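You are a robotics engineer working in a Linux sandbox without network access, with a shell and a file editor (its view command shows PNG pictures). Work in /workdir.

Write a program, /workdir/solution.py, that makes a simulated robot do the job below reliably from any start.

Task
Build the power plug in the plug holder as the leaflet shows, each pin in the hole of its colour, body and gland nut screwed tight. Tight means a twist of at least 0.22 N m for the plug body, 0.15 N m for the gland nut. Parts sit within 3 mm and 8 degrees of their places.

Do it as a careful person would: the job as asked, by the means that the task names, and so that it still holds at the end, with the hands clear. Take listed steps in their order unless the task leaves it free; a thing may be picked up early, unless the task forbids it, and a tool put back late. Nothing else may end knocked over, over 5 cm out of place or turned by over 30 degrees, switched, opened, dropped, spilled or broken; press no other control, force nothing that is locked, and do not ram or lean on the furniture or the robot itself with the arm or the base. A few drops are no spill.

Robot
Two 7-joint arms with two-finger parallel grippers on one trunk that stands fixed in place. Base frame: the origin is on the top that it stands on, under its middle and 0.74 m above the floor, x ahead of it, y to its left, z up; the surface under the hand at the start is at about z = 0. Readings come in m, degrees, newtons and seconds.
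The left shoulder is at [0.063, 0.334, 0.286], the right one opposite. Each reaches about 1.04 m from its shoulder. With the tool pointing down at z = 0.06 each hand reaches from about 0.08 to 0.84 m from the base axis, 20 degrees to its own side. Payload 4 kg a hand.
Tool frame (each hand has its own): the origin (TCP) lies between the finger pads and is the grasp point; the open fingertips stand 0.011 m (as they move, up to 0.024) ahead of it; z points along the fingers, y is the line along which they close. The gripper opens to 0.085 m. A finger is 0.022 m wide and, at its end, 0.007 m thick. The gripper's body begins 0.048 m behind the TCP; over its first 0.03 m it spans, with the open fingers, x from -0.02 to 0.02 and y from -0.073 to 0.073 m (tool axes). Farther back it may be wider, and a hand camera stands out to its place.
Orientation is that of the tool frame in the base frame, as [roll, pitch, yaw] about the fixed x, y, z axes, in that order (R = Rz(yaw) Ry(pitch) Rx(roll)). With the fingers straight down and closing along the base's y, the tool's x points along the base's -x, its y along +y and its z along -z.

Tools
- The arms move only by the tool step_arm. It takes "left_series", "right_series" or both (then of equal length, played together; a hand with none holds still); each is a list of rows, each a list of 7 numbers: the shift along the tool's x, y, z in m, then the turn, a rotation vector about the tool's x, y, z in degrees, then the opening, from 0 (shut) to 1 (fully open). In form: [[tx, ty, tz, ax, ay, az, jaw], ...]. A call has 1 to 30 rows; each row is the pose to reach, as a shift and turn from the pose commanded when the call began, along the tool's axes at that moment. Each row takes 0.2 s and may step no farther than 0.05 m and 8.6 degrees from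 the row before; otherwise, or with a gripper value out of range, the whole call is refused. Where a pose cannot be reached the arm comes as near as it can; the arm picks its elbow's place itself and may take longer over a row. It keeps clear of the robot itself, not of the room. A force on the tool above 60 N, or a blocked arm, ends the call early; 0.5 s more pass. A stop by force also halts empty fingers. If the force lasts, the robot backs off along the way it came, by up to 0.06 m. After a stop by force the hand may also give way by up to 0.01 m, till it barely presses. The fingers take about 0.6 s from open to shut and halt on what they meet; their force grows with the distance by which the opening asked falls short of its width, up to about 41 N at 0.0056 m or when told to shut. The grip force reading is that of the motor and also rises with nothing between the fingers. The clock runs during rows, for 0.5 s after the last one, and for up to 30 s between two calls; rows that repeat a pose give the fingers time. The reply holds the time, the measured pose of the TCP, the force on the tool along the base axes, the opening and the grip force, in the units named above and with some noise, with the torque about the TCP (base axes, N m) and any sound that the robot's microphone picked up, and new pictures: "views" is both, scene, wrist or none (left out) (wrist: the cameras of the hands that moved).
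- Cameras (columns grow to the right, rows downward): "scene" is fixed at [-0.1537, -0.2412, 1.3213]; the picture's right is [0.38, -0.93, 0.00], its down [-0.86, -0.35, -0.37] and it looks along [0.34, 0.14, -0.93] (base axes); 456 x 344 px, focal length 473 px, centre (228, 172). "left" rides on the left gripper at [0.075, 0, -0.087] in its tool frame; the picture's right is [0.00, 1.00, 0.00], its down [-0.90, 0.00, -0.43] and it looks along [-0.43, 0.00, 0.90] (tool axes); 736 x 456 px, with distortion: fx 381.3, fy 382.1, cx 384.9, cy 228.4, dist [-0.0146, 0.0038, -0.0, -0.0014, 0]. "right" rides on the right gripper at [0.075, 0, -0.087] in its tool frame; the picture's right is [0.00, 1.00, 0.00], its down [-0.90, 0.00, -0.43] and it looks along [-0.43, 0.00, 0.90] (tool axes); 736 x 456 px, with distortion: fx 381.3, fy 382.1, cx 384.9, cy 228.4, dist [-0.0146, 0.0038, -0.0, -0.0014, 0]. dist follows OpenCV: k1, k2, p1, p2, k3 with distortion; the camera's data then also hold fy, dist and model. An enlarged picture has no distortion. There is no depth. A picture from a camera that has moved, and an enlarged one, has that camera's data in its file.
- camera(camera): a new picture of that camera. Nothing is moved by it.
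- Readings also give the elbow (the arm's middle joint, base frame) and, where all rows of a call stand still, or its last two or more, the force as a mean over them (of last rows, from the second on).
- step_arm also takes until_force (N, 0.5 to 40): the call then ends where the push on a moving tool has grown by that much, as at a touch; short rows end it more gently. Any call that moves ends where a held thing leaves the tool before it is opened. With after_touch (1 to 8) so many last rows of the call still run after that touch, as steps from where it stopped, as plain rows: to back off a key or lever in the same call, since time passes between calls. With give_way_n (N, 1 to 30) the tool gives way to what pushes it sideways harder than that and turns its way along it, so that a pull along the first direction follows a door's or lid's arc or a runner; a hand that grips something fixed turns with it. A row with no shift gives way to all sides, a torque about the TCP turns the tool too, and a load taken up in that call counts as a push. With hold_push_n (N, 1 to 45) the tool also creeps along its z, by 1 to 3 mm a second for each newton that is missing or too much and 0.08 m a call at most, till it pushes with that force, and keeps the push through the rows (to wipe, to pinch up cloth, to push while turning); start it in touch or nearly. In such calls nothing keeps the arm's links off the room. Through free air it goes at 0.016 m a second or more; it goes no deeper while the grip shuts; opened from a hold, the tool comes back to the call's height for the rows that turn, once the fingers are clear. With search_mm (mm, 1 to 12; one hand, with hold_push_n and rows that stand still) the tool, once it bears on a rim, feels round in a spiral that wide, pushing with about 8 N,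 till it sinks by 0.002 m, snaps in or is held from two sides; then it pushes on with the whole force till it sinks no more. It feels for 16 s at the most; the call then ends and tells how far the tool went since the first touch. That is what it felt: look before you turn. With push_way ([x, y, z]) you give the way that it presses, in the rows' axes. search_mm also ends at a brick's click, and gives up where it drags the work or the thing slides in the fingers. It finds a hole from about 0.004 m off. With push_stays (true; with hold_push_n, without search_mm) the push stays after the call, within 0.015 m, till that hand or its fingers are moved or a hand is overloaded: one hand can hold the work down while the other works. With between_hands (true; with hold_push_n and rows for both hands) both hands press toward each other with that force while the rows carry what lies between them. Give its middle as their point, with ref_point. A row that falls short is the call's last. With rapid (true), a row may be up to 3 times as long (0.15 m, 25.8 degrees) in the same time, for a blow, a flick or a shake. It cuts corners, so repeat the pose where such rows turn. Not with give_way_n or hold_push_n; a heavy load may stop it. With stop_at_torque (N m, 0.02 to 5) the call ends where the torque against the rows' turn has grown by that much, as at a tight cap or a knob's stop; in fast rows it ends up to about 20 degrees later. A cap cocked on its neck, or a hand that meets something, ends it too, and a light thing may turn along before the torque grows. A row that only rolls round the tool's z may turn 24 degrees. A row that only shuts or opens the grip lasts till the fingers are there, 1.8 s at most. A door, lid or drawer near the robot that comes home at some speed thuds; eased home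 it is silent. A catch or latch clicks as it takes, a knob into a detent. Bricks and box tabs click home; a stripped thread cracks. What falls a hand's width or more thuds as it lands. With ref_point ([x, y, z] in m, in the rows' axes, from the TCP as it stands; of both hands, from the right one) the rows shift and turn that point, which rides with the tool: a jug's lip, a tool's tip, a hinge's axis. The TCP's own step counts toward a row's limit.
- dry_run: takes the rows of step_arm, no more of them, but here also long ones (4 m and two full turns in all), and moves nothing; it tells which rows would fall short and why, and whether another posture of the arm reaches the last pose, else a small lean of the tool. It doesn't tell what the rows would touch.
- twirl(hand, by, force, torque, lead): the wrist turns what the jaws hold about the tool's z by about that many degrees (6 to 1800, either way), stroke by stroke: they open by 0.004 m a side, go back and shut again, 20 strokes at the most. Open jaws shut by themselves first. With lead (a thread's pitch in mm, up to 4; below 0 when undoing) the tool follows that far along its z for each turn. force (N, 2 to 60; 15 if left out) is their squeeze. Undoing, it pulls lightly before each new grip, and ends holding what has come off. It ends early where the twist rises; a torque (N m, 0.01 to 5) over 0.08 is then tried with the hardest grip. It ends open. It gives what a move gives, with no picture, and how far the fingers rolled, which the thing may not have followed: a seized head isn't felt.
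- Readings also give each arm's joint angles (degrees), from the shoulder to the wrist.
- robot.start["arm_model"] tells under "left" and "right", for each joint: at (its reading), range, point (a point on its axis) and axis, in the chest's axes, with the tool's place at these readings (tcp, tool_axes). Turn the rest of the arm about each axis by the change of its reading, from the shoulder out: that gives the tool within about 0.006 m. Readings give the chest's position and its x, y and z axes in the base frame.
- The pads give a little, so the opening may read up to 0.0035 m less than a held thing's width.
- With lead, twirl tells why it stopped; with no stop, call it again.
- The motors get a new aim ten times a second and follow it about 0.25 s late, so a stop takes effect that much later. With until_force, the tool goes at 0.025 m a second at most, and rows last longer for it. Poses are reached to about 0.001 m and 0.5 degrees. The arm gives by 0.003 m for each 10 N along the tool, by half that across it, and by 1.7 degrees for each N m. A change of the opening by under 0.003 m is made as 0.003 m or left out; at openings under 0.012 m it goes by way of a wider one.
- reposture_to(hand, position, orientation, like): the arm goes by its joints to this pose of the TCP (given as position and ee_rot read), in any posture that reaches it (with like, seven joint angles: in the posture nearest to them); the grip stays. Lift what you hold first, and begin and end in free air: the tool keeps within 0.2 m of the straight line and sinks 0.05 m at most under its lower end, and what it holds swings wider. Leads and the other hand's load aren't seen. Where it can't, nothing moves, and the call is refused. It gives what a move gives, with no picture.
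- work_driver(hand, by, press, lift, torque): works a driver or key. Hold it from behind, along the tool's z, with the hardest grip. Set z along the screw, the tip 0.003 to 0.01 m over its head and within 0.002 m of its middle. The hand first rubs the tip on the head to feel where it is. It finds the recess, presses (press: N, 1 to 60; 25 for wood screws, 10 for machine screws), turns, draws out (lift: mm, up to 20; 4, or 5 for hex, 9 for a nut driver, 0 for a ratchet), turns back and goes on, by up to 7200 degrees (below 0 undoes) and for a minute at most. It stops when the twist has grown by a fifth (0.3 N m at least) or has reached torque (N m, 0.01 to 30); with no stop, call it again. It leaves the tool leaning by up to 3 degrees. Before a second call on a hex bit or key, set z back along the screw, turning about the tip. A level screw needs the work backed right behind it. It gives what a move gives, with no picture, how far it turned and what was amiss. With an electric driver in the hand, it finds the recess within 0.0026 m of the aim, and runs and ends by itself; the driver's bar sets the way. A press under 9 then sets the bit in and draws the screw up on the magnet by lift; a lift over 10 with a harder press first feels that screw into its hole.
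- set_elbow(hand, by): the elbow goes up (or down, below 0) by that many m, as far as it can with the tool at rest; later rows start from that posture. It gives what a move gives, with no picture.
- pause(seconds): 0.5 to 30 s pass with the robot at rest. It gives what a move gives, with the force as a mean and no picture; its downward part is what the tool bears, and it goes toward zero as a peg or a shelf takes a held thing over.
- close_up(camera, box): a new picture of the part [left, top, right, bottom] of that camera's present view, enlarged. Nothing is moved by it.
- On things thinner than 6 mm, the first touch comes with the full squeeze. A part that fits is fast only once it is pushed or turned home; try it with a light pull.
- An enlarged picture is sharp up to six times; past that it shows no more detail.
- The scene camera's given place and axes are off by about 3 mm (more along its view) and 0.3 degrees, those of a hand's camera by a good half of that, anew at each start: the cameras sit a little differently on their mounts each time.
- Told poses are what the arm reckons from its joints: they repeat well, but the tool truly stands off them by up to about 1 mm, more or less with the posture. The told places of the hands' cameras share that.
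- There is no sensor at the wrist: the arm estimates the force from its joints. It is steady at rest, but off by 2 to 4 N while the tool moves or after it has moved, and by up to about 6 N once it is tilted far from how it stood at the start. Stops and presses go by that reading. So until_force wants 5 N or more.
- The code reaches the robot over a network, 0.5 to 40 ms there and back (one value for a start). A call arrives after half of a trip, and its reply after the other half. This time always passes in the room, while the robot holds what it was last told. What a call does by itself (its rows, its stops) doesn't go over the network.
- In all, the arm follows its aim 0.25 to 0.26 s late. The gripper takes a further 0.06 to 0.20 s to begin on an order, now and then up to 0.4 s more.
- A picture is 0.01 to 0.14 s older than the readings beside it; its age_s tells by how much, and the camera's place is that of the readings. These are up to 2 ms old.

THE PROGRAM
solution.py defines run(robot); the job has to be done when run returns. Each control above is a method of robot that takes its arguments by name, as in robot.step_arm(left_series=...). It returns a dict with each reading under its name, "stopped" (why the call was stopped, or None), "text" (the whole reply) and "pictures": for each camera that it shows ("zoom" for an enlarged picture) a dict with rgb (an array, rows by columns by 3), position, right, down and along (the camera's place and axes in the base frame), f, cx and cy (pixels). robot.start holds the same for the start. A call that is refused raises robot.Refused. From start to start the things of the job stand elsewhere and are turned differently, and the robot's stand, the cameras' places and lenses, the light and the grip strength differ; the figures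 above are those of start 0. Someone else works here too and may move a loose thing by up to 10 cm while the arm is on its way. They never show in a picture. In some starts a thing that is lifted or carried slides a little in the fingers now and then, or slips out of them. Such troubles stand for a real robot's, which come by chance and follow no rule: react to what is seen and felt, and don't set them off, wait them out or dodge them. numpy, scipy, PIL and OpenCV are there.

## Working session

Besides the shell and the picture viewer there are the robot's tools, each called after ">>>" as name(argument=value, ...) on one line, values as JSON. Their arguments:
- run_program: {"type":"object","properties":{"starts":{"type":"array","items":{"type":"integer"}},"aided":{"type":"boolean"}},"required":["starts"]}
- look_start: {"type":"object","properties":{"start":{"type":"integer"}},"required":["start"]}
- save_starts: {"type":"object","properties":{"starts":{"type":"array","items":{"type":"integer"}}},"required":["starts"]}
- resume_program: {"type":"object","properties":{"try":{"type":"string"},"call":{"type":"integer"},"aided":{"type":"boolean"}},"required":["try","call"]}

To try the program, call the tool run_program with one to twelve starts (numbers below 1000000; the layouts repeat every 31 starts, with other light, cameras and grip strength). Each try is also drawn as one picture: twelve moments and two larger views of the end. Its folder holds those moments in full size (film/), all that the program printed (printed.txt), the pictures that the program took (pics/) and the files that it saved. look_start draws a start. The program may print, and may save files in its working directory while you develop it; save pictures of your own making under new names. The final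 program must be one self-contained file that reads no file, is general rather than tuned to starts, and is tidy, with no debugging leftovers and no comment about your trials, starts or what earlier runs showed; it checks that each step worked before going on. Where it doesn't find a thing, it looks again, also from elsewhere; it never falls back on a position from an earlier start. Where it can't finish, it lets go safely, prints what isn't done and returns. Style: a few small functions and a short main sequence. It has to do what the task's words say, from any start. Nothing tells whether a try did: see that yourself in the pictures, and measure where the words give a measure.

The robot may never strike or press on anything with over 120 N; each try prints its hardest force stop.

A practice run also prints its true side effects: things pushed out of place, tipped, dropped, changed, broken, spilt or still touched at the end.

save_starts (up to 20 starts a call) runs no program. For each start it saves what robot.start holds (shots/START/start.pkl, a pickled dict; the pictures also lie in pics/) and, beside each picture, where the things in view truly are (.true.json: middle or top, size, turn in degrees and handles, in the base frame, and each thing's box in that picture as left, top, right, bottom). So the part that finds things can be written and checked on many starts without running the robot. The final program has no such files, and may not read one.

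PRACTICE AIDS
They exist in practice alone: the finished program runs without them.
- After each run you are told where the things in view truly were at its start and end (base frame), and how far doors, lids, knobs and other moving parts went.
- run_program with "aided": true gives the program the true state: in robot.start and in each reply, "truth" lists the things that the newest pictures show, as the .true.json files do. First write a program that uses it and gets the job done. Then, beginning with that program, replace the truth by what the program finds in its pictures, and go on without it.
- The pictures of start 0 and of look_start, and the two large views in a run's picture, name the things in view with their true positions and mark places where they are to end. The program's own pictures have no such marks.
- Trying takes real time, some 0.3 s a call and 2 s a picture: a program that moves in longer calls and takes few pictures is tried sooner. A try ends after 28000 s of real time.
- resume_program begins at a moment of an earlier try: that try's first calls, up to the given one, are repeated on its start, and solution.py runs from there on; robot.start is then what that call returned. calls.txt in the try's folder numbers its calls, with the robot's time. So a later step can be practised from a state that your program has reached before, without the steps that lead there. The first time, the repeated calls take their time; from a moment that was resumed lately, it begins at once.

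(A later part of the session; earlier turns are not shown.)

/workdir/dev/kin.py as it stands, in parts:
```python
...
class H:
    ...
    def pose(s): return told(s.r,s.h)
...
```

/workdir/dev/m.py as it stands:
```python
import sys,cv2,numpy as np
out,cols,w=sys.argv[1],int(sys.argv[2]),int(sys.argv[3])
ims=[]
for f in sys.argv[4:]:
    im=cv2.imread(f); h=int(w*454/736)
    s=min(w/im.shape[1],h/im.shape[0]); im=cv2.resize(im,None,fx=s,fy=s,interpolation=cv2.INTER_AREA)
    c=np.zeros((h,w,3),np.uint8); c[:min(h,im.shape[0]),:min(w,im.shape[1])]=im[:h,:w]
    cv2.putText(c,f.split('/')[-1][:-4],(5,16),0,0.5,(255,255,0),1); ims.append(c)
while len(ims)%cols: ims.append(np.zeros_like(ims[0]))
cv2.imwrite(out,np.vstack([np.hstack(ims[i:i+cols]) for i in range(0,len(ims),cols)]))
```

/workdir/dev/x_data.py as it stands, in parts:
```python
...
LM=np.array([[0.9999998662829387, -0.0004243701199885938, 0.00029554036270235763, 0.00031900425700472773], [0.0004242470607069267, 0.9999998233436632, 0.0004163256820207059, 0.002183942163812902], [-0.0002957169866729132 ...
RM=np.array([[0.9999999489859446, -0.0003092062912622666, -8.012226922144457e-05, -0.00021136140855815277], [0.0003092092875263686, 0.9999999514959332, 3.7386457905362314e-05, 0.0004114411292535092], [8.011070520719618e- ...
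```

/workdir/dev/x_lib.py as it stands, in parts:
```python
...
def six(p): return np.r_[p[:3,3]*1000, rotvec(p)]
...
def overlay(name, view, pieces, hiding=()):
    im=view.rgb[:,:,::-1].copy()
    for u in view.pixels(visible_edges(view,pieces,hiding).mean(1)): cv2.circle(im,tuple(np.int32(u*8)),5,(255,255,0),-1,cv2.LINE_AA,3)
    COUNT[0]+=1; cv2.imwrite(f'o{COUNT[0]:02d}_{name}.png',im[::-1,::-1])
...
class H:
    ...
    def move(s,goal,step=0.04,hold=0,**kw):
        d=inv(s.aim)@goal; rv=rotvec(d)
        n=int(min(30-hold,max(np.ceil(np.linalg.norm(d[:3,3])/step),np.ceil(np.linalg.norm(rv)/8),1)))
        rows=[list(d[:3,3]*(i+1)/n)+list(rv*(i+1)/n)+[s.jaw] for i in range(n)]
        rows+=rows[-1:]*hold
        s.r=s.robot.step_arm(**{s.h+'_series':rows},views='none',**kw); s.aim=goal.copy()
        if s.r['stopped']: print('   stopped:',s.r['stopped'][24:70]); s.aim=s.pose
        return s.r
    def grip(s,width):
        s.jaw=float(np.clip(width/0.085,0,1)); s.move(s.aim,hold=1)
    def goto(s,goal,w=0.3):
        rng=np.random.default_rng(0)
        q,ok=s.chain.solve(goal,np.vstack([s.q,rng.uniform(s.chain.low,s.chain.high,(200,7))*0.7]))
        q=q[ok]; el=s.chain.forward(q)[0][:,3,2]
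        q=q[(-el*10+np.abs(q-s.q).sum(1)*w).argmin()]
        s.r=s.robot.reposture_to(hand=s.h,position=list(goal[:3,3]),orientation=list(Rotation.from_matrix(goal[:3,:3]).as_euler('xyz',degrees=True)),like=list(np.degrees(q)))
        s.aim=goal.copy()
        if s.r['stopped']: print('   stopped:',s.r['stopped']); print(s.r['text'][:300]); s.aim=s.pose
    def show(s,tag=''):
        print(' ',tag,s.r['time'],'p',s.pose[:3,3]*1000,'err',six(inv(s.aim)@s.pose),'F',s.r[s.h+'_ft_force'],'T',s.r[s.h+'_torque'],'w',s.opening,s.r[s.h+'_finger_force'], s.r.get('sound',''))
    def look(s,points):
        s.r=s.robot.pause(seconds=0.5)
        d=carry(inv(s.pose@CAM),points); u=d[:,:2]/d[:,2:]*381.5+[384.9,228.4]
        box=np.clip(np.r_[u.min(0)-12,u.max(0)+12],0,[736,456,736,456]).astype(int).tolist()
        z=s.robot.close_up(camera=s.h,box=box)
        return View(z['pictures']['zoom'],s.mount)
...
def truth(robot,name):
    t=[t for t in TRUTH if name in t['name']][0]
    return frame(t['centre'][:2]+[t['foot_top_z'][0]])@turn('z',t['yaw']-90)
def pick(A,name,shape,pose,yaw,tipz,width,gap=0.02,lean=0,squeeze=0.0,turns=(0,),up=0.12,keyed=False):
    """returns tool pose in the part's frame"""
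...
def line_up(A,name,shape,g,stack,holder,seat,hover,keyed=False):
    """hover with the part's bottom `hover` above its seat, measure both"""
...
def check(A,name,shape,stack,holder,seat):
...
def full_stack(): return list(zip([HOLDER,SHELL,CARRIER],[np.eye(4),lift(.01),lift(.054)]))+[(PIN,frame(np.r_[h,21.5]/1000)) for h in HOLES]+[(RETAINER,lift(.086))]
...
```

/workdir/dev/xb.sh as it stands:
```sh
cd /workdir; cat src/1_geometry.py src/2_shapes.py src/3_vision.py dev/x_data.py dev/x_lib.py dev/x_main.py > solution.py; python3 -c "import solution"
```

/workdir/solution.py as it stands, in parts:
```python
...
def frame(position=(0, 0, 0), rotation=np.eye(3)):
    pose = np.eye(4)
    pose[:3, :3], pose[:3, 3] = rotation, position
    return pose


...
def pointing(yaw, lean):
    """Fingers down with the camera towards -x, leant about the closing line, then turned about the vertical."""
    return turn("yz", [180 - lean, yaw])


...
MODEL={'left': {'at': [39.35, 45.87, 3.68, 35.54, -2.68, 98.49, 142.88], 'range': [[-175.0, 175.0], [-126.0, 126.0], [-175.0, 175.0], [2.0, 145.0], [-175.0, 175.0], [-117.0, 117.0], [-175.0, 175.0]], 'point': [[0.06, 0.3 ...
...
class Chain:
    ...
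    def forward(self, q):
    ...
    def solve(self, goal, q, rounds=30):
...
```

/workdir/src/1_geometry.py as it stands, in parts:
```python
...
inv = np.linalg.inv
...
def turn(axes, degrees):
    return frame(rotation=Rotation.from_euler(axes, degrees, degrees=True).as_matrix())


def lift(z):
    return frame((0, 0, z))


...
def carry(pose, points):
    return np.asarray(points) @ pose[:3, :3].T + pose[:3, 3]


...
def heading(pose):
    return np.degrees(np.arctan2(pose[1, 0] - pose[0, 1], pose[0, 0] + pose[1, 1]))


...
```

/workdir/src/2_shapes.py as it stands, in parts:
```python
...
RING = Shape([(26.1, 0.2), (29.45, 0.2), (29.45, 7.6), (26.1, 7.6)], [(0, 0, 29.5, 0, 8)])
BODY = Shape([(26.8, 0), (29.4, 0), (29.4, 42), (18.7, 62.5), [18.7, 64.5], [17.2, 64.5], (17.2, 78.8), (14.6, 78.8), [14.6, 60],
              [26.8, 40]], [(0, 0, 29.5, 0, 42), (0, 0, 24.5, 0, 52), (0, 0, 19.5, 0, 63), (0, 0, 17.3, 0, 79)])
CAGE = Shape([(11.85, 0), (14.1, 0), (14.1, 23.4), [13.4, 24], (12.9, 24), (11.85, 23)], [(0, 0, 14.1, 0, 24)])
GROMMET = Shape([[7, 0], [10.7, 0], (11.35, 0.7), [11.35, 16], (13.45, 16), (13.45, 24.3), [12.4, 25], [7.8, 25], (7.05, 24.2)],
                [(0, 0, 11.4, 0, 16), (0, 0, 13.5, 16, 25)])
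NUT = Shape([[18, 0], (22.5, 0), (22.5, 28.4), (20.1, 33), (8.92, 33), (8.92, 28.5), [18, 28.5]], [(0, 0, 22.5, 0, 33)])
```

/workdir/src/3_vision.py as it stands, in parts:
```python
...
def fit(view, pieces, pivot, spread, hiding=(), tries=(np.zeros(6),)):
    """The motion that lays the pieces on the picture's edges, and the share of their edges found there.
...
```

```bash
cd /workdir && tail -2 runs/026_start0/calls.txt; cat > /tmp/t1.py <<'EOF'
import sys; sys.path.insert(0,'/workdir')
from solution import *
ch=Chain(MODEL['left'],np.array([0,0,0.2858])); rng=np.random.default_rng(0)
def ik(goal):
    q,ok=ch.solve(goal,rng.uniform(ch.low,ch.high,(60,7))*0.8,50)
    if not ok.any(): return None
    q=q[ok]; P=ch.forward(q)[0]; i=P[:,3,2].argmax(); return np.degrees(q[i]).round(),P[i,3],P[i,5]
for lean in (0,10,20,30,-20):
    print('pick',lean,ik(frame([0.317,0.335,0.03])@pointing(155+180,lean)))
print(pointing(0,30))
for lean in (70,80,90,-90):
  for yaw in range(0,360,30):
    r=ik(frame([0.24,0.125,0.12])@pointing(yaw,lean))
    if r: print(lean,yaw,r)
EOF
python3 /tmp/t1.py
```

```text
226 279.1 s pause
227 279.1 s close_up
pick 0 (array([   1.,   30.,    4.,  142.,  -12.,    9., -141.]), array([0.27, 0.33, 0.65]), array([0.32, 0.34, 0.34]))
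pick 10 None
pick 20 None
pick 30 None
pick -20 (array([   8.,   38.,    3.,  124., -172.,  -37.,   12.]), array([0.31, 0.3 , 0.62]), array([0.41, 0.29, 0.32]))
[[-0.87  0.    0.5   0.  ]
 [ 0.    1.    0.    0.  ]
 [-0.5   0.   -0.87  0.  ]
 [ 0.    0.    0.    1.  ]]
70 30 (array([ 107.,   53.,    8.,  123., -135.,  -68., -172.]), array([-0.03,  0.01,  0.54]), array([-0.01, -0.02,  0.23]))
70 60 (array([  83.,   56.,   -4.,  104., -146.,  -89., -171.]), array([ 0.11, -0.02,  0.52]), array([ 0.09, -0.13,  0.23]))
70 90 (array([  71.,   60.,    2.,   89., -162.,  -99., -168.]), array([ 0.18, -0.01,  0.5 ]), array([ 0.24, -0.17,  0.23]))
70 120 (array([ 59.,  63.,   8.,  81.,   2., 106.,   9.]), array([0.26, 0.01, 0.48]), array([ 0.39, -0.13,  0.23]))
70 150 (array([  50.,   63.,   20.,   83.,  163., -108., -172.]), array([0.31, 0.05, 0.47]), array([ 0.49, -0.02,  0.23]))
70 180 (array([ 24.,  59.,   1.,  92., -23.,  97., -10.]), array([0.39, 0.19, 0.5 ]), array([0.53, 0.13, 0.23]))
70 210 (array([ 10.,  55.,   4., 108., 143., -85., 172.]), array([0.4 , 0.27, 0.53]), array([0.49, 0.27, 0.23]))
70 240 (array([ -7.,  53.,   2., 129., -53.,  71.,   2.]), array([0.39, 0.37, 0.54]), array([0.39, 0.38, 0.23]))
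80 0 (array([ 119.,   67.,   -2.,  141., -113.,  -69.,  153.]), array([-0.13, -0.01,  0.45]), array([-0.06,  0.13,  0.17]))
80 30 (array([ -75.,  -61., -172.,  119.,   48.,   75.,    5.]), array([-0.05, -0.02,  0.49]), array([-0.02, -0.03,  0.17]))
80 60 (array([85., 63., -2., 99., 34., 95.,  8.]), array([ 0.1 , -0.04,  0.47]), array([ 0.09, -0.14,  0.17]))
80 90 (array([  69.,   67.,   -3.,   84., -159., -108., -172.]), array([ 0.2 , -0.03,  0.45]), array([ 0.24, -0.18,  0.17]))
80 150 (array([  37.,   70.,   -3.,   76.,  172., -113.,  172.]), array([0.38, 0.1 , 0.43]), array([ 0.5 , -0.03,  0.17]))
80 180 (array([  25.,   66.,    4.,   87.,  155., -106.,  172.]), array([0.41, 0.17, 0.45]), array([0.54, 0.12, 0.17]))
80 210 (array([  7.,  63.,   0., 104., 144., -91., 172.]), array([0.43, 0.29, 0.48]), array([0.5 , 0.28, 0.17]))
80 240 (array([  -6.,   62.,    6.,  125.,  127.,  -80., -172.]), array([0.43, 0.37, 0.49]), array([0.39, 0.39, 0.17]))
90 0 (array([ -56.,  -76., -172.,  136.,   65.,   68.,  -25.]), array([-0.18, -0.  ,  0.39]), array([-0.07,  0.12,  0.12]))
90 30 (array([101.,  70.,  -4., 115.,  48.,  90.,  -6.]), array([-0.01, -0.06,  0.43]), array([-0.03, -0.03,  0.12]))
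90 60 (array([  87.,   71.,    0.,   95., -146., -102., -172.]), array([ 0.09, -0.07,  0.42]), array([ 0.09, -0.14,  0.12]))
90 90 (array([ 72.,  74.,   3.,  79.,  21., 114.,  11.]), array([ 0.19, -0.05,  0.4 ]), array([ 0.24, -0.18,  0.12]))
90 180 (array([ 23.,  73.,   0.,  83., -25., 112.,  -9.]), array([0.43, 0.18, 0.41]), array([0.55, 0.13, 0.12]))
90 210 (array([ 10.,  70.,   5., 100., -39., 101.,  -2.]), array([0.45, 0.27, 0.43]), array([0.51, 0.28, 0.12]))
90 240 (array([-10.,  70.,   1., 120., -50.,  84.,   8.]), array([0.45, 0.41, 0.43]), array([0.39, 0.39, 0.12]))
90 270 (array([-26.,  80.,   5., 141., -67.,  76.,  40.]), array([0.43, 0.51, 0.36]), array([0.24, 0.43, 0.12]))
-90 0 (array([  24.,   73.,    3.,   83.,  154., -113.,   -7.]), array([0.43, 0.17, 0.41]), array([0.55, 0.12, 0.12]))
-90 30 (array([  4.,  70.,  -3., 100., -36.,  97., 172.]), array([0.45, 0.3 , 0.43]), array([0.51, 0.28, 0.12]))
-90 60 (array([ -11.,   70.,    0.,  120.,  -50.,   84., -172.]), array([0.45, 0.41, 0.43]), array([0.39, 0.39, 0.12]))
-90 90 (array([-25.,  80.,   5., 141., 113., -77.,  40.]), array([0.43, 0.51, 0.36]), array([0.24, 0.43, 0.12]))
-90 180 (array([ 109.,   78.,  -14.,  135., -116.,  -89.,  -36.]), array([-0.07, -0.06,  0.37]), array([-0.07,  0.13,  0.12]))
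-90 210 (array([ -74.,  -70., -172.,  115., -133.,  -82.,    2.]), array([-0.07, -0.04,  0.43]), array([-0.03, -0.03,  0.12]))
-90 240 (array([  87.,   71.,    0.,   95.,   34.,  102., -172.]), array([ 0.09, -0.07,  0.42]), array([ 0.09, -0.14,  0.12]))
-90 270 (array([  75.,   74.,    8.,   80., -162., -113.,   16.]), array([ 0.17, -0.06,  0.4 ]), array([ 0.24, -0.18,  0.12]))
```

```bash
cd /workdir && cat >> dev/x_lib.py <<'EOF'
def true(robot,cam,name):
    return [t for t in robot.camera(camera=cam)['truth'] if name in t['name']][0]
def brief(robot,cam,*names):
    print('   truth',[(t['name'][-5:],t['centre'],t['tilt'],t['yaw'],t['foot_top_z']) for t in robot.camera(camera=cam)['truth'] if any(n in t['name'] for n in names)])
def twirl(A,**kw):
    A.r=A.robot.twirl(hand=A.h,**kw); A.aim=A.pose; A.jaw=A.opening/0.085
    print('twirl',kw,'|',A.r['stopped'],'|',[l for l in A.r['text'].split('\n') if not l.startswith(('left_','right_','chest','time'))]); A.show()
EOF
cat > dev/x_main.py <<'EOF'
def run(robot):
    L=H(robot,'left'); R=H(robot,'right'); L.mount=LM; R.mount=RM
    R.move(lift(0.1)@R.aim); R.goto(frame([0.33,-0.5,0.35])@pointing(0,0))
    holder=frame([0.2404,0.1254,0.0005])@turn('z',180); stack=full_stack()+[(RING,lift(.057))]
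    L.jaw=1; L.goto(frame([0.317,0.335,0.2])@pointing(335,0))
    for k in range(3):
        t=true(robot,'left','body'); L.move(frame(t['centre'][:2]+[0.11])@pointing(t['yaw']+180,0)); L.r=robot.pause(seconds=1)
    p=frame(t['centre'][:2]+[0.0294])@turn('z',t['yaw'])@turn('y',90)@lift(-0.0395); c=frame(carry(p,[0,0,0.03])); print(t)
    v=L.look(carry(p,BODY.hull)); m,sc=fit(v,[(BODY,p)],c,[4,4,.5,.1,.1,4],L.fingers); p=m@p; print('body',six(inv(c)@m@c),sc); overlay('body',v,[(BODY,p)],L.fingers)
    yaw=np.degrees(np.arctan2(p[1,2],p[0,2])); G=frame(carry(p,[0,0,0.028]))@pointing(yaw+180,0)
    L.move(lift(0.06)@G); L.move(G,step=0.02); L.grip(0); L.show('body'); g=inv(p)@L.pose; L.move(lift(0.15)@L.aim); print(six(g))
    P=frame([0,0,0.028])@pointing(70-180,-90); print(six(inv(g)@P))
    g=turn('z',np.degrees(np.arctan2(P[1,2],P[0,2])-np.arctan2(g[1,2],g[0,2])))@g
    seat=lift(0.065); L.goto(lift(0.09)@holder@seat@g); L.show('carried')
    g,holder=line_up(L,'body',BODY,g,stack,holder,seat,0.06)
    L.move(lift(0.03)@holder@seat@g,step=0.01); L.move(lift(-0.003)@holder@seat@g,until_force=8); L.show('in'); print((L.pose@inv(g))[2,3]); brief(robot,'left','body','ring')
    L.grip(0.085); brief(robot,'left','body','ring'); L.move(L.aim@lift(-0.05)); check(L,'body',BODY,stack,holder,seat); L.move(lift(0.15)@L.aim)
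    top=frame(holder[:3,3])@pointing(0,0); L.goto(lift(0.22)@top); L.move(lift(0.17)@top); check(L,'body',BODY,stack,holder,seat); print(holder)
EOF
sh dev/xb.sh
```

```text
(no output)
```

>>> resume_program(try="026_start0", call=226, aided=true)

```text
start 0: the program ran to its end; ended at 322 s after 35 calls; force stops 0; side effects: none; picture: runs/027_start0/film.png
truly, at the start (base frame, m): plug shell middle [0.262, 0.005, 0.032], turned 169.0 degrees; contact carrier middle [0.109, 0.142, 0.015], turned 171.0 degrees; green contact pin middle [0.23, -0.248, 0.049], turned -90.0 degrees; brown contact pin middle [0.23, -0.134, 0.048], turned -90.0 degrees; black contact pin middle [0.23, -0.286, 0.048], turned -90.0 degrees; grey contact pin middle [0.23, -0.172, 0.048], turned -90.0 degrees; blue contact pin middle [0.23, -0.21, 0.048], turned -90.0 degrees; pin retainer middle [0.408, 0.107, 0.006], turned -23.0 degrees; sealing ring middle [0.109, 0.029, 0.004], turned 86.0 degrees; clamping cage middle [0.447, -0.342, 0.012], turned -158.0 degrees; cable grommet middle [0.403, -0.171, 0.013], turned -177.0 degrees; plug body middle [0.317, 0.335, 0.03], turned 155.0 degrees; gland nut middle [0.103, -0.141, 0.017], turned -160.0 degrees; leaflet middle [0.594, 0.055, 0.133], turned -94.0 degrees; parts carton middle [0.605, -0.34, 0.075], turned -92.0 degrees
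truly, at the end (base frame, m): plug shell middle [0.238, 0.124, 0.042], turned -91.0 degrees; black contact pin middle [0.252, 0.115, 0.063], turned -91.0 degrees; grey contact pin middle [0.252, 0.132, 0.063], turned -91.0 degrees; pin retainer middle [0.24, 0.123, 0.092], turned -19.0 degrees; sealing ring middle [0.24, 0.124, 0.061], turned 81.0 degrees; clamping cage middle [0.447, -0.342, 0.012], turned -158.0 degrees; cable grommet middle [0.403, -0.171, 0.013], turned -177.0 degrees; plug body middle [0.24, 0.124, 0.111], turned 70.0 degrees; gland nut middle [0.103, -0.141, 0.017], turned -160.0 degrees; leaflet middle [0.594, 0.055, 0.133], turned -94.0 degrees; parts carton middle [0.605, -0.34, 0.075], turned -92.0 degrees
{'name': 'plug body', 'centre': [0.317, 0.335, 0.03], 'size': [0.059, 0.059, 0.079], 'yaw': 155.0, 'tilt': 90, 'foot_top_z': [0.0, 0.059]}
body [ 0.12 -0.1   0.67 -0.   -0.01  1.57] 0.5735515292001716
  body 299.4 p [326.9 330.2  30.5] err [ 0.65 -0.16 -0.43 -0.    0.1   0.07] F [1.4, -1.8, 1.1] T [0.32, 0.18, -0.01] w 0.0583 41.5 
[  -0.43    0.16   28.65 -127.13    0.08 -127.36]
[-0.65  0.16  0.43 70.   -0.14  0.  ]
  carried 305.6 p [240.3 125.6 183.7] err [-0.45  0.33  0.28 -0.1  -0.11 -0.07] F [-1.2, -0.9, 2.3] T [0.11, -0.1, 0.22] w 0.0583 40.6 
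held body [ 0.21 -0.29 -0.85 -0.   -0.6   0.  ] 0.57
stack [0. 0. 0. 0. 0. 0.] 0.0
   stopped: and): the force on the tool changed by as much
  in 311.1 p [240.4 125.4  98.9] err [0. 0. 0. 0. 0. 0.] F [-1.2, -1.1, 4.6] T [0.42, -0.2, 0.35] w 0.0583 40.6 
0.07045545963790639
   truth [(' ring', [0.24, 0.124, 0.061], 0, 81.0, [0.057, 0.065]), (' body', [0.24, 0.125, 0.111], 0, 70.0, [0.071, 0.15])]
   truth [(' ring', [0.24, 0.124, 0.061], 0, 81.0, [0.057, 0.065]), (' body', [0.24, 0.124, 0.111], 0, 70.0, [0.071, 0.15])]
check body [ 0.16  0.3   5.31  0.55 -0.15  0.09] 0.53 0.76
check body [ 0.09 -0.14  5.93  0.3   0.34  0.01] 0.53 0.7
[[-1.   -0.    0.    0.24]
 [ 0.   -1.    0.    0.13]
 [ 0.    0.    1.    0.  ]
 [ 0.    0.    0.    1.  ]]
```

```bash
cd /workdir && python3 dev/m.py dev/a.png 2 700 runs/027_start0/o0*.png; tail -2 runs/027_start0/calls.txt
```

```text
260 322.4 s pause
261 322.4 s close_up
```

View /workdir/dev/a.png

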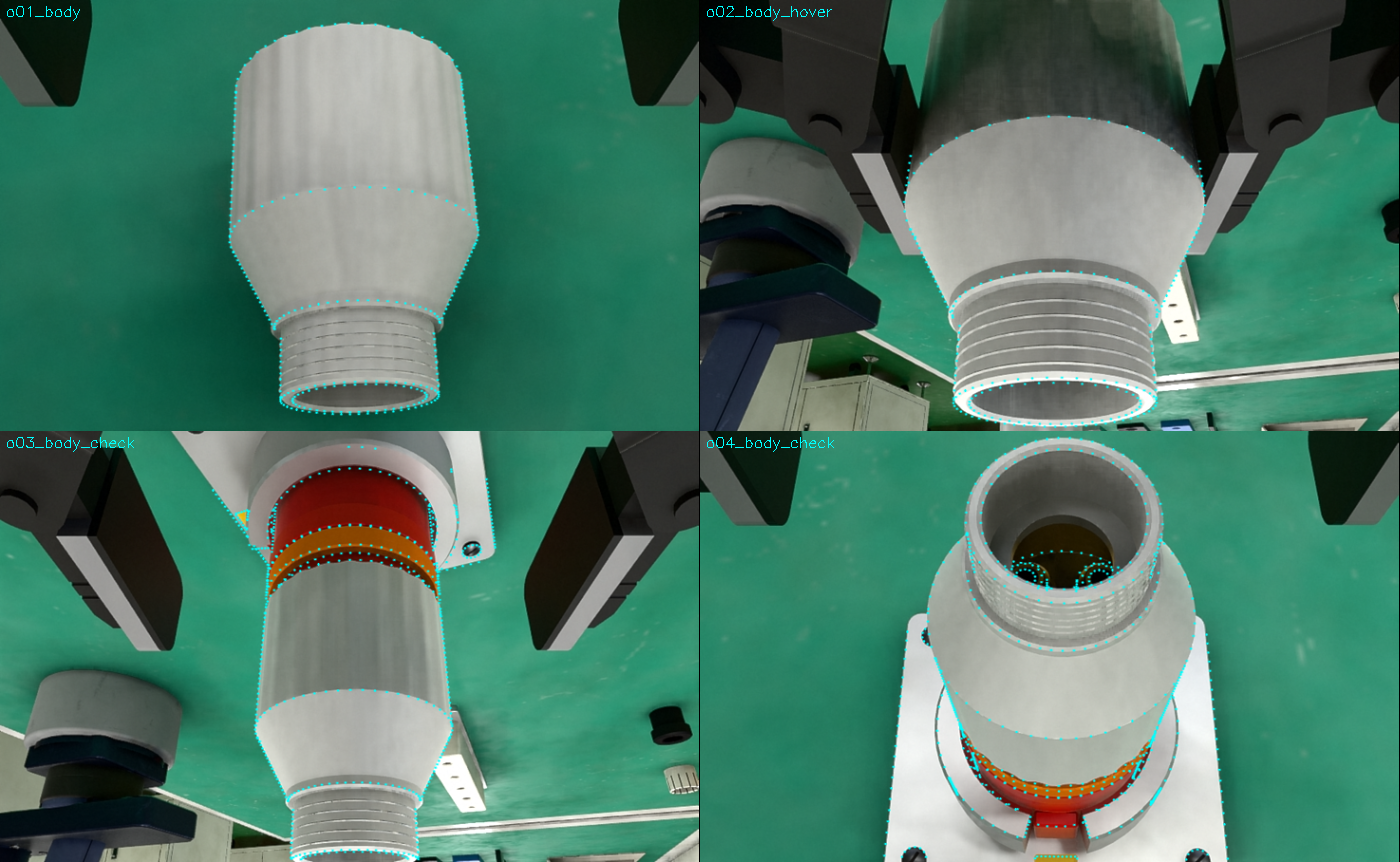

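```bash
cd /workdir && cat > dev/x_main.py <<'EOF'
def run(robot):
    L=H(robot,'left'); L.mount=LM
    holder=frame([0.2404,0.1246,0.0005])@turn('z',180); stack=full_stack()+[(RING,lift(.057))]
    s=check(L,'body',BODY,stack,holder,lift(.071)); print(L.pose[:3,3],np.degrees(L.q))
    top=frame(holder[:3,3])@pointing(0,0); L.move(lift(0.071+0.043)@top,step=0.02); L.show()
    for by in (90,180,360,360,360):
        twirl(L,by=by,lead=3,force=20,torque=0.3); brief(robot,'left','body','ring','shell'); print(np.degrees(L.q[6]))
EOF
sh dev/xb.sh
```

```text
(no output)
```

>>> resume_program(try="027_start0", call=260, aided=true)

```text
start 0: the program ran to its end; ended at 422 s after 13 calls; force stops 0; side effects: none; picture: runs/028_start0/film.png
truly, at the start (base frame, m): plug shell middle [0.262, 0.005, 0.032], turned 169.0 degrees; contact carrier middle [0.109, 0.142, 0.015], turned 171.0 degrees; green contact pin middle [0.23, -0.248, 0.049], turned -90.0 degrees; brown contact pin middle [0.23, -0.134, 0.048], turned -90.0 degrees; black contact pin middle [0.23, -0.286, 0.048], turned -90.0 degrees; grey contact pin middle [0.23, -0.172, 0.048], turned -90.0 degrees; blue contact pin middle [0.23, -0.21, 0.048], turned -90.0 degrees; pin retainer middle [0.408, 0.107, 0.006], turned -23.0 degrees; sealing ring middle [0.109, 0.029, 0.004], turned 86.0 degrees; clamping cage middle [0.447, -0.342, 0.012], turned -158.0 degrees; cable grommet middle [0.403, -0.171, 0.013], turned -177.0 degrees; plug body middle [0.317, 0.335, 0.03], turned 155.0 degrees; gland nut middle [0.103, -0.141, 0.017], turned -160.0 degrees; leaflet middle [0.594, 0.055, 0.133], turned -94.0 degrees; parts carton middle [0.605, -0.34, 0.075], turned -92.0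 degrees
truly, at the end (base frame, m): plug shell middle [0.238, 0.125, 0.042], turned -91.0 degrees; black contact pin middle [0.252, 0.116, 0.063], turned -90.0 degrees; grey contact pin middle [0.252, 0.134, 0.063], turned -91.0 degrees; pin retainer middle [0.24, 0.125, 0.092], turned -17.0 degrees; sealing ring middle [0.24, 0.125, 0.061], turned 82.0 degrees; clamping cage middle [0.447, -0.342, 0.012], turned -158.0 degrees; cable grommet middle [0.403, -0.171, 0.013], turned -177.0 degrees; plug body middle [0.24, 0.124, 0.104], turned 56.0 degrees; gland nut middle [0.103, -0.141, 0.017], turned -160.0 degrees; leaflet middle [0.594, 0.055, 0.133], turned -94.0 degrees; parts carton middle [0.605, -0.34, 0.075], turned -92.0 degrees
 -0.22 -0.08  0.32  0.39 -0.07] 0.58 0.7
[0.24 0.13 0.17] [106.7  11.7  68.3 129.9 -15.   46.5 151.3]
   325.3 p [239.8 125.7 114.8] err [ 0.6  1.1 -0.3 -0.2 -0.1  0.3] F [2.3, -0.4, 2.0] T [0.0, 0.3, 0.03] w 0.0851 0.0 
twirl {'by': 90, 'lead': 3, 'force': 20, 'torque': 0.3} | None | ['fingers rolled: 90.0', 'strokes: 2']
   335.2 p [239.6 125.  114.3] err [-0. -0.  0.  0.  0. -0.] F [1.4, -0.2, 0.8] T [0.1, 0.17, -0.08] w 0.0728 0.0 
   truth [('shell', [0.238, 0.125, 0.042], 0, -92.0, [0.01, 0.074]), (' ring', [0.24, 0.125, 0.061], 0, 81.0, [0.057, 0.065]), (' body', [0.239, 0.125, 0.11], 0, -20.0, [0.07, 0.149])]
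175.7
twirl {'by': 180, 'lead': 3, 'force': 20, 'torque': 0.3} | None | ['fingers rolled: 180.0', 'strokes: 2']
   354.2 p [240.3 124.6 113.3] err [ 0.  0.  0. -0. -0.  0.] F [1.8, -1.3, 0.3] T [0.17, 0.18, 0.05] w 0.0728 0.1 
   truth [('shell', [0.238, 0.125, 0.042], 0, -92.0, [0.01, 0.074]), (' ring', [0.239, 0.125, 0.061], 0, 82.0, [0.057, 0.065]), (' body', [0.24, 0.125, 0.108], 0, 160.0, [0.069, 0.148])]
153.1
twirl {'by': 360, 'lead': 3, 'force': 20, 'torque': 0.3} | None | ['fingers rolled: 360.0', 'strokes: 3']
   385.4 p [240.4 124.  111.5] err [-0.  0.  0. -0. -0.  0.] F [1.1, -1.3, -0.1] T [0.15, 0.25, 0.01] w 0.0728 0.1 
   truth [('shell', [0.239, 0.125, 0.042], 0, -92.0, [0.01, 0.074]), (' ring', [0.24, 0.125, 0.061], 0, 81.0, [0.057, 0.065]), (' body', [0.24, 0.125, 0.105], 0, 160.0, [0.066, 0.145])]
152.7
twirl {'by': 360, 'lead': 3, 'force': 20, 'torque': 0.3} | the twist at the wrist rose to the torque asked for | ['fingers rolled: 94.0', 'strokes: 3', 'stopped: the twist at the wrist rose to the torque asked for']
   410.0 p [240.6 124.2 111. ] err [ 0. -0.  0.  0. -0.  0.] F [1.8, -1.4, 0.0] T [0.22, 0.19, 0.06] w 0.0728 0.0 
   truth [('shell', [0.238, 0.124, 0.042], 0, -91.0, [0.01, 0.074]), (' ring', [0.24, 0.125, 0.061], 0, 82.0, [0.057, 0.065]), (' body', [0.24, 0.124, 0.104], 0, 56.0, [0.065, 0.144])]
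50.6
twirl {'by': 360, 'lead': 3, 'force': 20, 'torque': 0.3} | the twist at the wrist rose to the torque asked for | ['fingers rolled: 2.0', 'strokes: 2', 'stopped: the twist at the wrist rose to the torque asked for']
   421.9 p [240.5 124.1 111.3] err [ 0. -0. -0. -0. -0. -0.] F [1.0, -1.6, 0.5] T [0.3, 0.14, -0.01] w 0.0728 0.0 
   truth [('shell', [0.238, 0.125, 0.042], 0, -91.0, [0.01, 0.074]), (' ring', [0.24, 0.125, 0.061], 0, 82.0, [0.057, 0.065]), (' body', [0.24, 0.124, 0.104], 0, 56.0, [0.065, 0.144])]
55.0
```

```bash
cd /workdir && tail -1 runs/028_start0/calls.txt; cat > dev/x_main.py <<'EOF'
def run(robot):
    L=H(robot,'left'); R=H(robot,'right'); L.mount=LM; R.mount=RM
    L.jaw=1; L.move(lift(0.12)@L.aim); L.goto(frame([0.33,0.5,0.35])@pointing(0,0))
    holder=frame([0.2380,0.1252,0.0009])@turn('z',180); stack=full_stack()[:2]+[(RING,lift(.057)),(BODY,lift(.065))]
    for name,shape,tipz,width,seat in (('cage',CAGE,0.018,0.0282,0.128),('grommet',GROMMET,0.017,0.027,0.136),('nut',NUT,0.012,0.045,0.136)):
        g=pick(R,name,shape,truth(None,name),180,tipz,width,up=0.16); g=turn('z',180)@g
        seat=lift(seat); R.goto(lift(0.05)@holder@seat@g); R.show('carried')
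        g,holder=line_up(R,name,shape,g,stack,holder,seat,0.03)
        R.move(lift(0.02)@holder@seat@g,step=0.01); R.move(lift(-0.008)@holder@seat@g,until_force=8); R.show('in'); print((R.pose@inv(g))[2,3]); brief(robot,'right',name)
        R.grip(width+0.02); R.move(lift(0.04)@R.aim); brief(robot,'right',name); stack.append((shape,check(R,name,shape,stack,holder,seat))); R.move(lift(0.05)@R.aim)
EOF
sh dev/xb.sh
```

```text
273 422.0 s camera
```

>>> resume_program(try="028_start0", call=272, aided=true)

```text
start 0: the program crashed; ended at 445 s after 7 calls; force stops 0; side effects: none; picture: runs/029_start0/film.png
truly, at the start (base frame, m): plug shell middle [0.262, 0.005, 0.032], turned 169.0 degrees; contact carrier middle [0.109, 0.142, 0.015], turned 171.0 degrees; green contact pin middle [0.23, -0.248, 0.049], turned -90.0 degrees; brown contact pin middle [0.23, -0.134, 0.048], turned -90.0 degrees; black contact pin middle [0.23, -0.286, 0.048], turned -90.0 degrees; grey contact pin middle [0.23, -0.172, 0.048], turned -90.0 degrees; blue contact pin middle [0.23, -0.21, 0.048], turned -90.0 degrees; pin retainer middle [0.408, 0.107, 0.006], turned -23.0 degrees; sealing ring middle [0.109, 0.029, 0.004], turned 86.0 degrees; clamping cage middle [0.447, -0.342, 0.012], turned -158.0 degrees; cable grommet middle [0.403, -0.171, 0.013], turned -177.0 degrees; plug body middle [0.317, 0.335, 0.03], turned 155.0 degrees; gland nut middle [0.103, -0.141, 0.017], turned -160.0 degrees; leaflet middle [0.594, 0.055, 0.133], turned -94.0 degrees; parts carton middle [0.605, -0.34, 0.075], turned -92.0 degrees
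truly, at the end (base frame, m): plug shell middle [0.238, 0.125, 0.042], turned -91.0 degrees; black contact pin middle [0.252, 0.116, 0.063], turned -90.0 degrees; grey contact pin middle [0.252, 0.134, 0.063], turned -91.0 degrees; pin retainer middle [0.24, 0.125, 0.092], turned -17.0 degrees; sealing ring middle [0.24, 0.125, 0.061], turned 82.0 degrees; clamping cage middle [0.447, -0.342, 0.012], turned -158.0 degrees; cable grommet middle [0.403, -0.171, 0.013], turned -177.0 degrees; plug body middle [0.24, 0.124, 0.104], turned 56.0 degrees; gland nut middle [0.103, -0.141, 0.017], turned -160.0 degrees; parts carton middle [0.605, -0.34, 0.075], turned -92.0 degrees; parts carton middle [0.605, 0.46, 0.075], turned -87.0 degrees; leaflet middle [0.594, 0.055, 0.133], turned -94.0 degrees
truth [0.447, -0.342, 0.012] -158.0 0
Traceback (most recent call last):
  File "solution.py", line 542, in run
    g=pick(R,name,shape,truth(None,name),180,tipz,width,up=0.16); g=turn('z',180)@g
  File "solution.py", line 425, in pick
    t=[t for t in tr if name in t['name']][0]; print('truth',t['centre'],t['yaw'],t['tilt'])
      ~~~~~~~~~~~~~~~~~~~~~~~~~~~~~~~~~~~~^^^
IndexError: list index out of range
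```

```bash
cd /workdir && cat > dev/x_main.py <<'EOF'
def run(robot):
    L=H(robot,'left'); R=H(robot,'right'); L.mount=LM; R.mount=RM
    L.jaw=1; L.move(lift(0.12)@L.aim); L.goto(frame([0.33,0.5,0.35])@pointing(0,0))
    holder=frame([0.2380,0.1252,0.0009])@turn('z',180); stack=full_stack()[:2]+[(RING,lift(.057)),(BODY,lift(.065))]
    for A,name,shape,tipz,width,seat in ((R,'cage',CAGE,0.018,0.0282,0.128),(R,'grommet',GROMMET,0.017,0.027,0.136),(L,'nut',NUT,0.012,0.045,0.136)):
        if A is L: R.goto(frame([0.33,-0.5,0.35])@pointing(0,0)); holder=frame([0.002,0,0])@holder
        p=truth(None,name); g=pick(A,name,shape,p,0 if A is R else 180,tipz,width,up=0.18); g=turn('z',heading(p)+180)@g
        seat=lift(seat); A.goto(lift(0.05)@holder@seat@g); A.show('carried')
        g,holder=line_up(A,name,shape,g,stack,holder,seat,0.03)
        A.move(lift(0.02)@holder@seat@g,step=0.01); A.move(lift(-0.008)@holder@seat@g,until_force=8); A.show('in'); print((A.pose@inv(g))[2,3]); brief(robot,A.h,name)
        A.grip(width+0.02); A.move(lift(0.04)@A.aim); brief(robot,A.h,name); stack.append((shape,check(A,name,shape,stack,holder,seat))); A.move(lift(0.05)@A.aim)
EOF
sh dev/xb.sh
```

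```text
(no output)
```

>>> resume_program(try="028_start0", call=272, aided=true)

```text
start 0: the program ran to its end; ended at 531 s after 80 calls; force stops 0; side effects: none; picture: runs/030_start0/film.png
truly, at the start (base frame, m): plug shell middle [0.262, 0.005, 0.032], turned 169.0 degrees; contact carrier middle [0.109, 0.142, 0.015], turned 171.0 degrees; green contact pin middle [0.23, -0.248, 0.049], turned -90.0 degrees; brown contact pin middle [0.23, -0.134, 0.048], turned -90.0 degrees; black contact pin middle [0.23, -0.286, 0.048], turned -90.0 degrees; grey contact pin middle [0.23, -0.172, 0.048], turned -90.0 degrees; blue contact pin middle [0.23, -0.21, 0.048], turned -90.0 degrees; pin retainer middle [0.408, 0.107, 0.006], turned -23.0 degrees; sealing ring middle [0.109, 0.029, 0.004], turned 86.0 degrees; clamping cage middle [0.447, -0.342, 0.012], turned -158.0 degrees; cable grommet middle [0.403, -0.171, 0.013], turned -177.0 degrees; plug body middle [0.317, 0.335, 0.03], turned 155.0 degrees; gland nut middle [0.103, -0.141, 0.017], turned -160.0 degrees; leaflet middle [0.594, 0.055, 0.133], turned -94.0 degrees; parts carton middle [0.605, -0.34, 0.075], turned -92.0 degrees
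truly, at the end (base frame, m): plug shell middle [0.238, 0.125, 0.042], turned -91.0 degrees; sealing ring middle [0.24, 0.125, 0.061], turned 82.0 degrees; cable grommet middle [0.24, 0.125, 0.149], turned -175.0 degrees; plug body middle [0.24, 0.125, 0.104], turned 56.0 degrees; gland nut middle [0.24, 0.125, 0.156], turned -159.0 degrees; leaflet middle [0.594, 0.055, 0.133], turned -94.0 degrees; parts carton middle [0.605, -0.34, 0.075], turned -92.0 degrees
39, 0.124, 0.141], 0, -157.0, [0.129, 0.153])]
check cage [-0.38  0.08  0.17  0.48 -0.31  0.08] 0.68 0.37
truth [0.403, -0.171, 0.013] -177.0 0
truth [0.403, -0.171, 0.013] -177.0 0
locate grommet [ 0.19 -1.15 -0.12 -0.18 -0.01 -1.1 ] 0.53
  down 481.6 p [ 404.3 -170.7   40.9] err [-0.16  0.05 -0.35  0.2  -0.1   0.  ] F [-1.1, -0.5, 1.3] T [0.08, -0.08, 0.07] w 0.0473 0.1 
  gripped 483.4 p [ 404.4 -170.5   41. ] err [-0.26  0.25 -0.45  0.2  -0.1   0.  ] F [-1.2, -0.3, 1.2] T [0.03, -0.08, 0.1] w 0.0268 40.7 
  lifted 485.2 p [ 404.4 -170.9  221.3] err [-0.26 -0.15 -0.75  0.1  -0.1   0.  ] F [1.0, -0.6, -1.3] T [0.01, 0.2, 0.18] w 0.0268 40.9 
  carried 488.0 p [240.  124.8 227.9] err [ 0.69  0.03  0.31 -0.15  0.2  -0.19] F [1.5, -1.4, 1.2] T [0.12, 0.25, 0.2] w 0.0268 40.2 
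held grommet [-0.46  0.23  0.36 -0.01 -0.36  0.  ] 0.59
stack [ 0.18  0.03  0.   -0.06 -0.08  0.  ] 0.64
   stopped: hand): the force on the tool changed by as muc
  in 492.9 p [240.2 124.9 177.8] err [ 0.  0.  0. -0.  0. -0.] F [-0.4, -1.0, 1.7] T [0.27, 0.01, 0.1] w 0.0268 40.5 
0.13631679360956708
   truth [('ommet', [0.239, 0.125, 0.149], 0, -175.0, [0.137, 0.162])]
   truth [('ommet', [0.239, 0.125, 0.149], 0, -175.0, [0.137, 0.162])]
check grommet [ 0.28 -0.28 -0.65  0.07  0.31  0.01] 0.7 0.72
truth [0.103, -0.141, 0.017] -160.0 0
truth [0.134, -0.2, 0.017] -163.0 0
truth [0.147, -0.226, 0.017] -163.0 0
locate nut [ 0.21  1.37 -0.05  0.12 -0.05 -1.44] 0.86
  down 514.3 p [ 145.5 -226.1   33.4] err [-0.13 -0.1   0.22 -0.    0.    0.1 ] F [0.8, -0.5, -0.4] T [0.07, -0.07, 0.01] w 0.0651 0.0 
  gripped 516.1 p [ 145.4 -226.1   33.6] err [-0.23 -0.1   0.02 -0.1  -0.    0.1 ] F [0.8, -0.5, 0.1] T [0.07, -0.04, 0.01] w 0.0449 40.6 
  lifted 517.9 p [ 145.4 -225.8  213.9] err [-0.23 -0.4  -0.28 -0.    0.    0.1 ] F [1.5, -1.8, -0.9] T [0.23, 0.19, 0.03] w 0.0449 40.7 
  carried 521.0 p [241.9 124.3 221.3] err [-0.17  0.11 -0.56 -0.01  0.07  0.05] F [1.9, -0.7, -0.2] T [0.15, 0.14, 0.03] w 0.0449 40.8 
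held nut [ 0.1  -0.91  0.08  0.03 -0.23  0.  ] 0.82
stack [ 2.66  0.42 -0.17  0.14  0.26 -0.01] 0.67
   stopped: and): the force on the tool changed by as much
  in 525.7 p [238.6 123.8 172.8] err [ 0.  0.  0. -0.  0.  0.] F [1.4, -0.5, 1.1] T [0.35, 0.18, 0.07] w 0.0449 40.6 
0.13906910610885126
   truth [('d nut', [0.24, 0.125, 0.156], 0, -159.0, [0.14, 0.173])]
   truth [('d nut', [0.24, 0.125, 0.156], 0, -159.0, [0.14, 0.173])]
check nut [ 0.18 -0.15  2.77 -0.15 -0.56 -0.03] 0.69 0.88
```

```bash
cd /workdir && python3 dev/m.py dev/a.png 3 520 runs/030_start0/o0*.png; head -14 runs/030_start0/printed.txt | cut -c1-200; tail -3 runs/030_start0/calls.txt
cat > dev/x_main.py <<'EOF'
def run(robot):
    L=H(robot,'left'); L.mount=LM
    top=frame([0.2386,0.1238,0])@pointing(0,0); L.jaw=0.7; L.move(lift(0.1735)@top,step=0.02); L.show()
    for by,tq in ((180,.2),(720,.2),(90,.3),(90,.45),(90,.7),(90,1.0),(90,1.5)):
        twirl(L,by=by,lead=2,force=20,torque=tq); brief(robot,'left','nut','body','grommet')
EOF
sh dev/xb.sh
```

```text
truth [0.447, -0.342, 0.012] -158.0 0
truth [0.447, -0.342, 0.012] -158.0 0
locate cage [ 0.01 -2.13 -0.    0.15 -0.05 -0.69] 0.51
  down 445.4 p [ 448.9 -340.9   41.8] err [ 0.07  0.29 -0.22  0.1  -0.   -0.1 ] F [0.9, -1.3, 0.8] T [0.11, 0.08, 0.18] w 0.048 0.1 
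  gripped 446.8 p [ 448.8 -341.1   41.8] err [ 0.17  0.09 -0.22  0.1  -0.   -0.1 ] F [1.1, -1.5, 1.3] T [0.09, 0.15, 0.17] w 0.0275 41.3 
  lifted 448.5 p [ 448.5 -341.5  221.6] err [ 0.47 -0.31 -0.02  0.1  -0.1  -0.1 ] F [0.6, -0.1, -1.2] T [-0.05, 0.01, -0.01] w 0.0275 40.6 
  carried 462.7 p [238.1 125.1 220.5] err [-0.38 -0.19  0.2   0.2  -0.04  0.09] F [1.0, -1.7, 0.4] T [0.06, 0.15, -0.1] w 0.0275 41.1 
held cage [-0.04  0.25 -0.2  -0.24  0.32 -0.  ] 0.45
stack [-2.51 -0.14  0.19 -0.27  0.07  0.01] 0.69
   stopped: hand): the force on the tool changed by as muc
  in 467.6 p [240.2 124.6 171. ] err [ 0.  0.  0.  0. -0. -0.] F [-0.1, -1.3, 2.5] T [0.09, 0.01, -0.06] w 0.0275 40.9 
0.1293962099523955
   truth [(' cage', [0.239, 0.124, 0.141], 0, -157.0, [0.129, 0.153])]
   truth [(' cage', [0.239, 0.124, 0.141], 0, -157.0, [0.129, 0.153])]
350 529.1 s pause
351 529.2 s close_up
352 530.5 s step_arm
```

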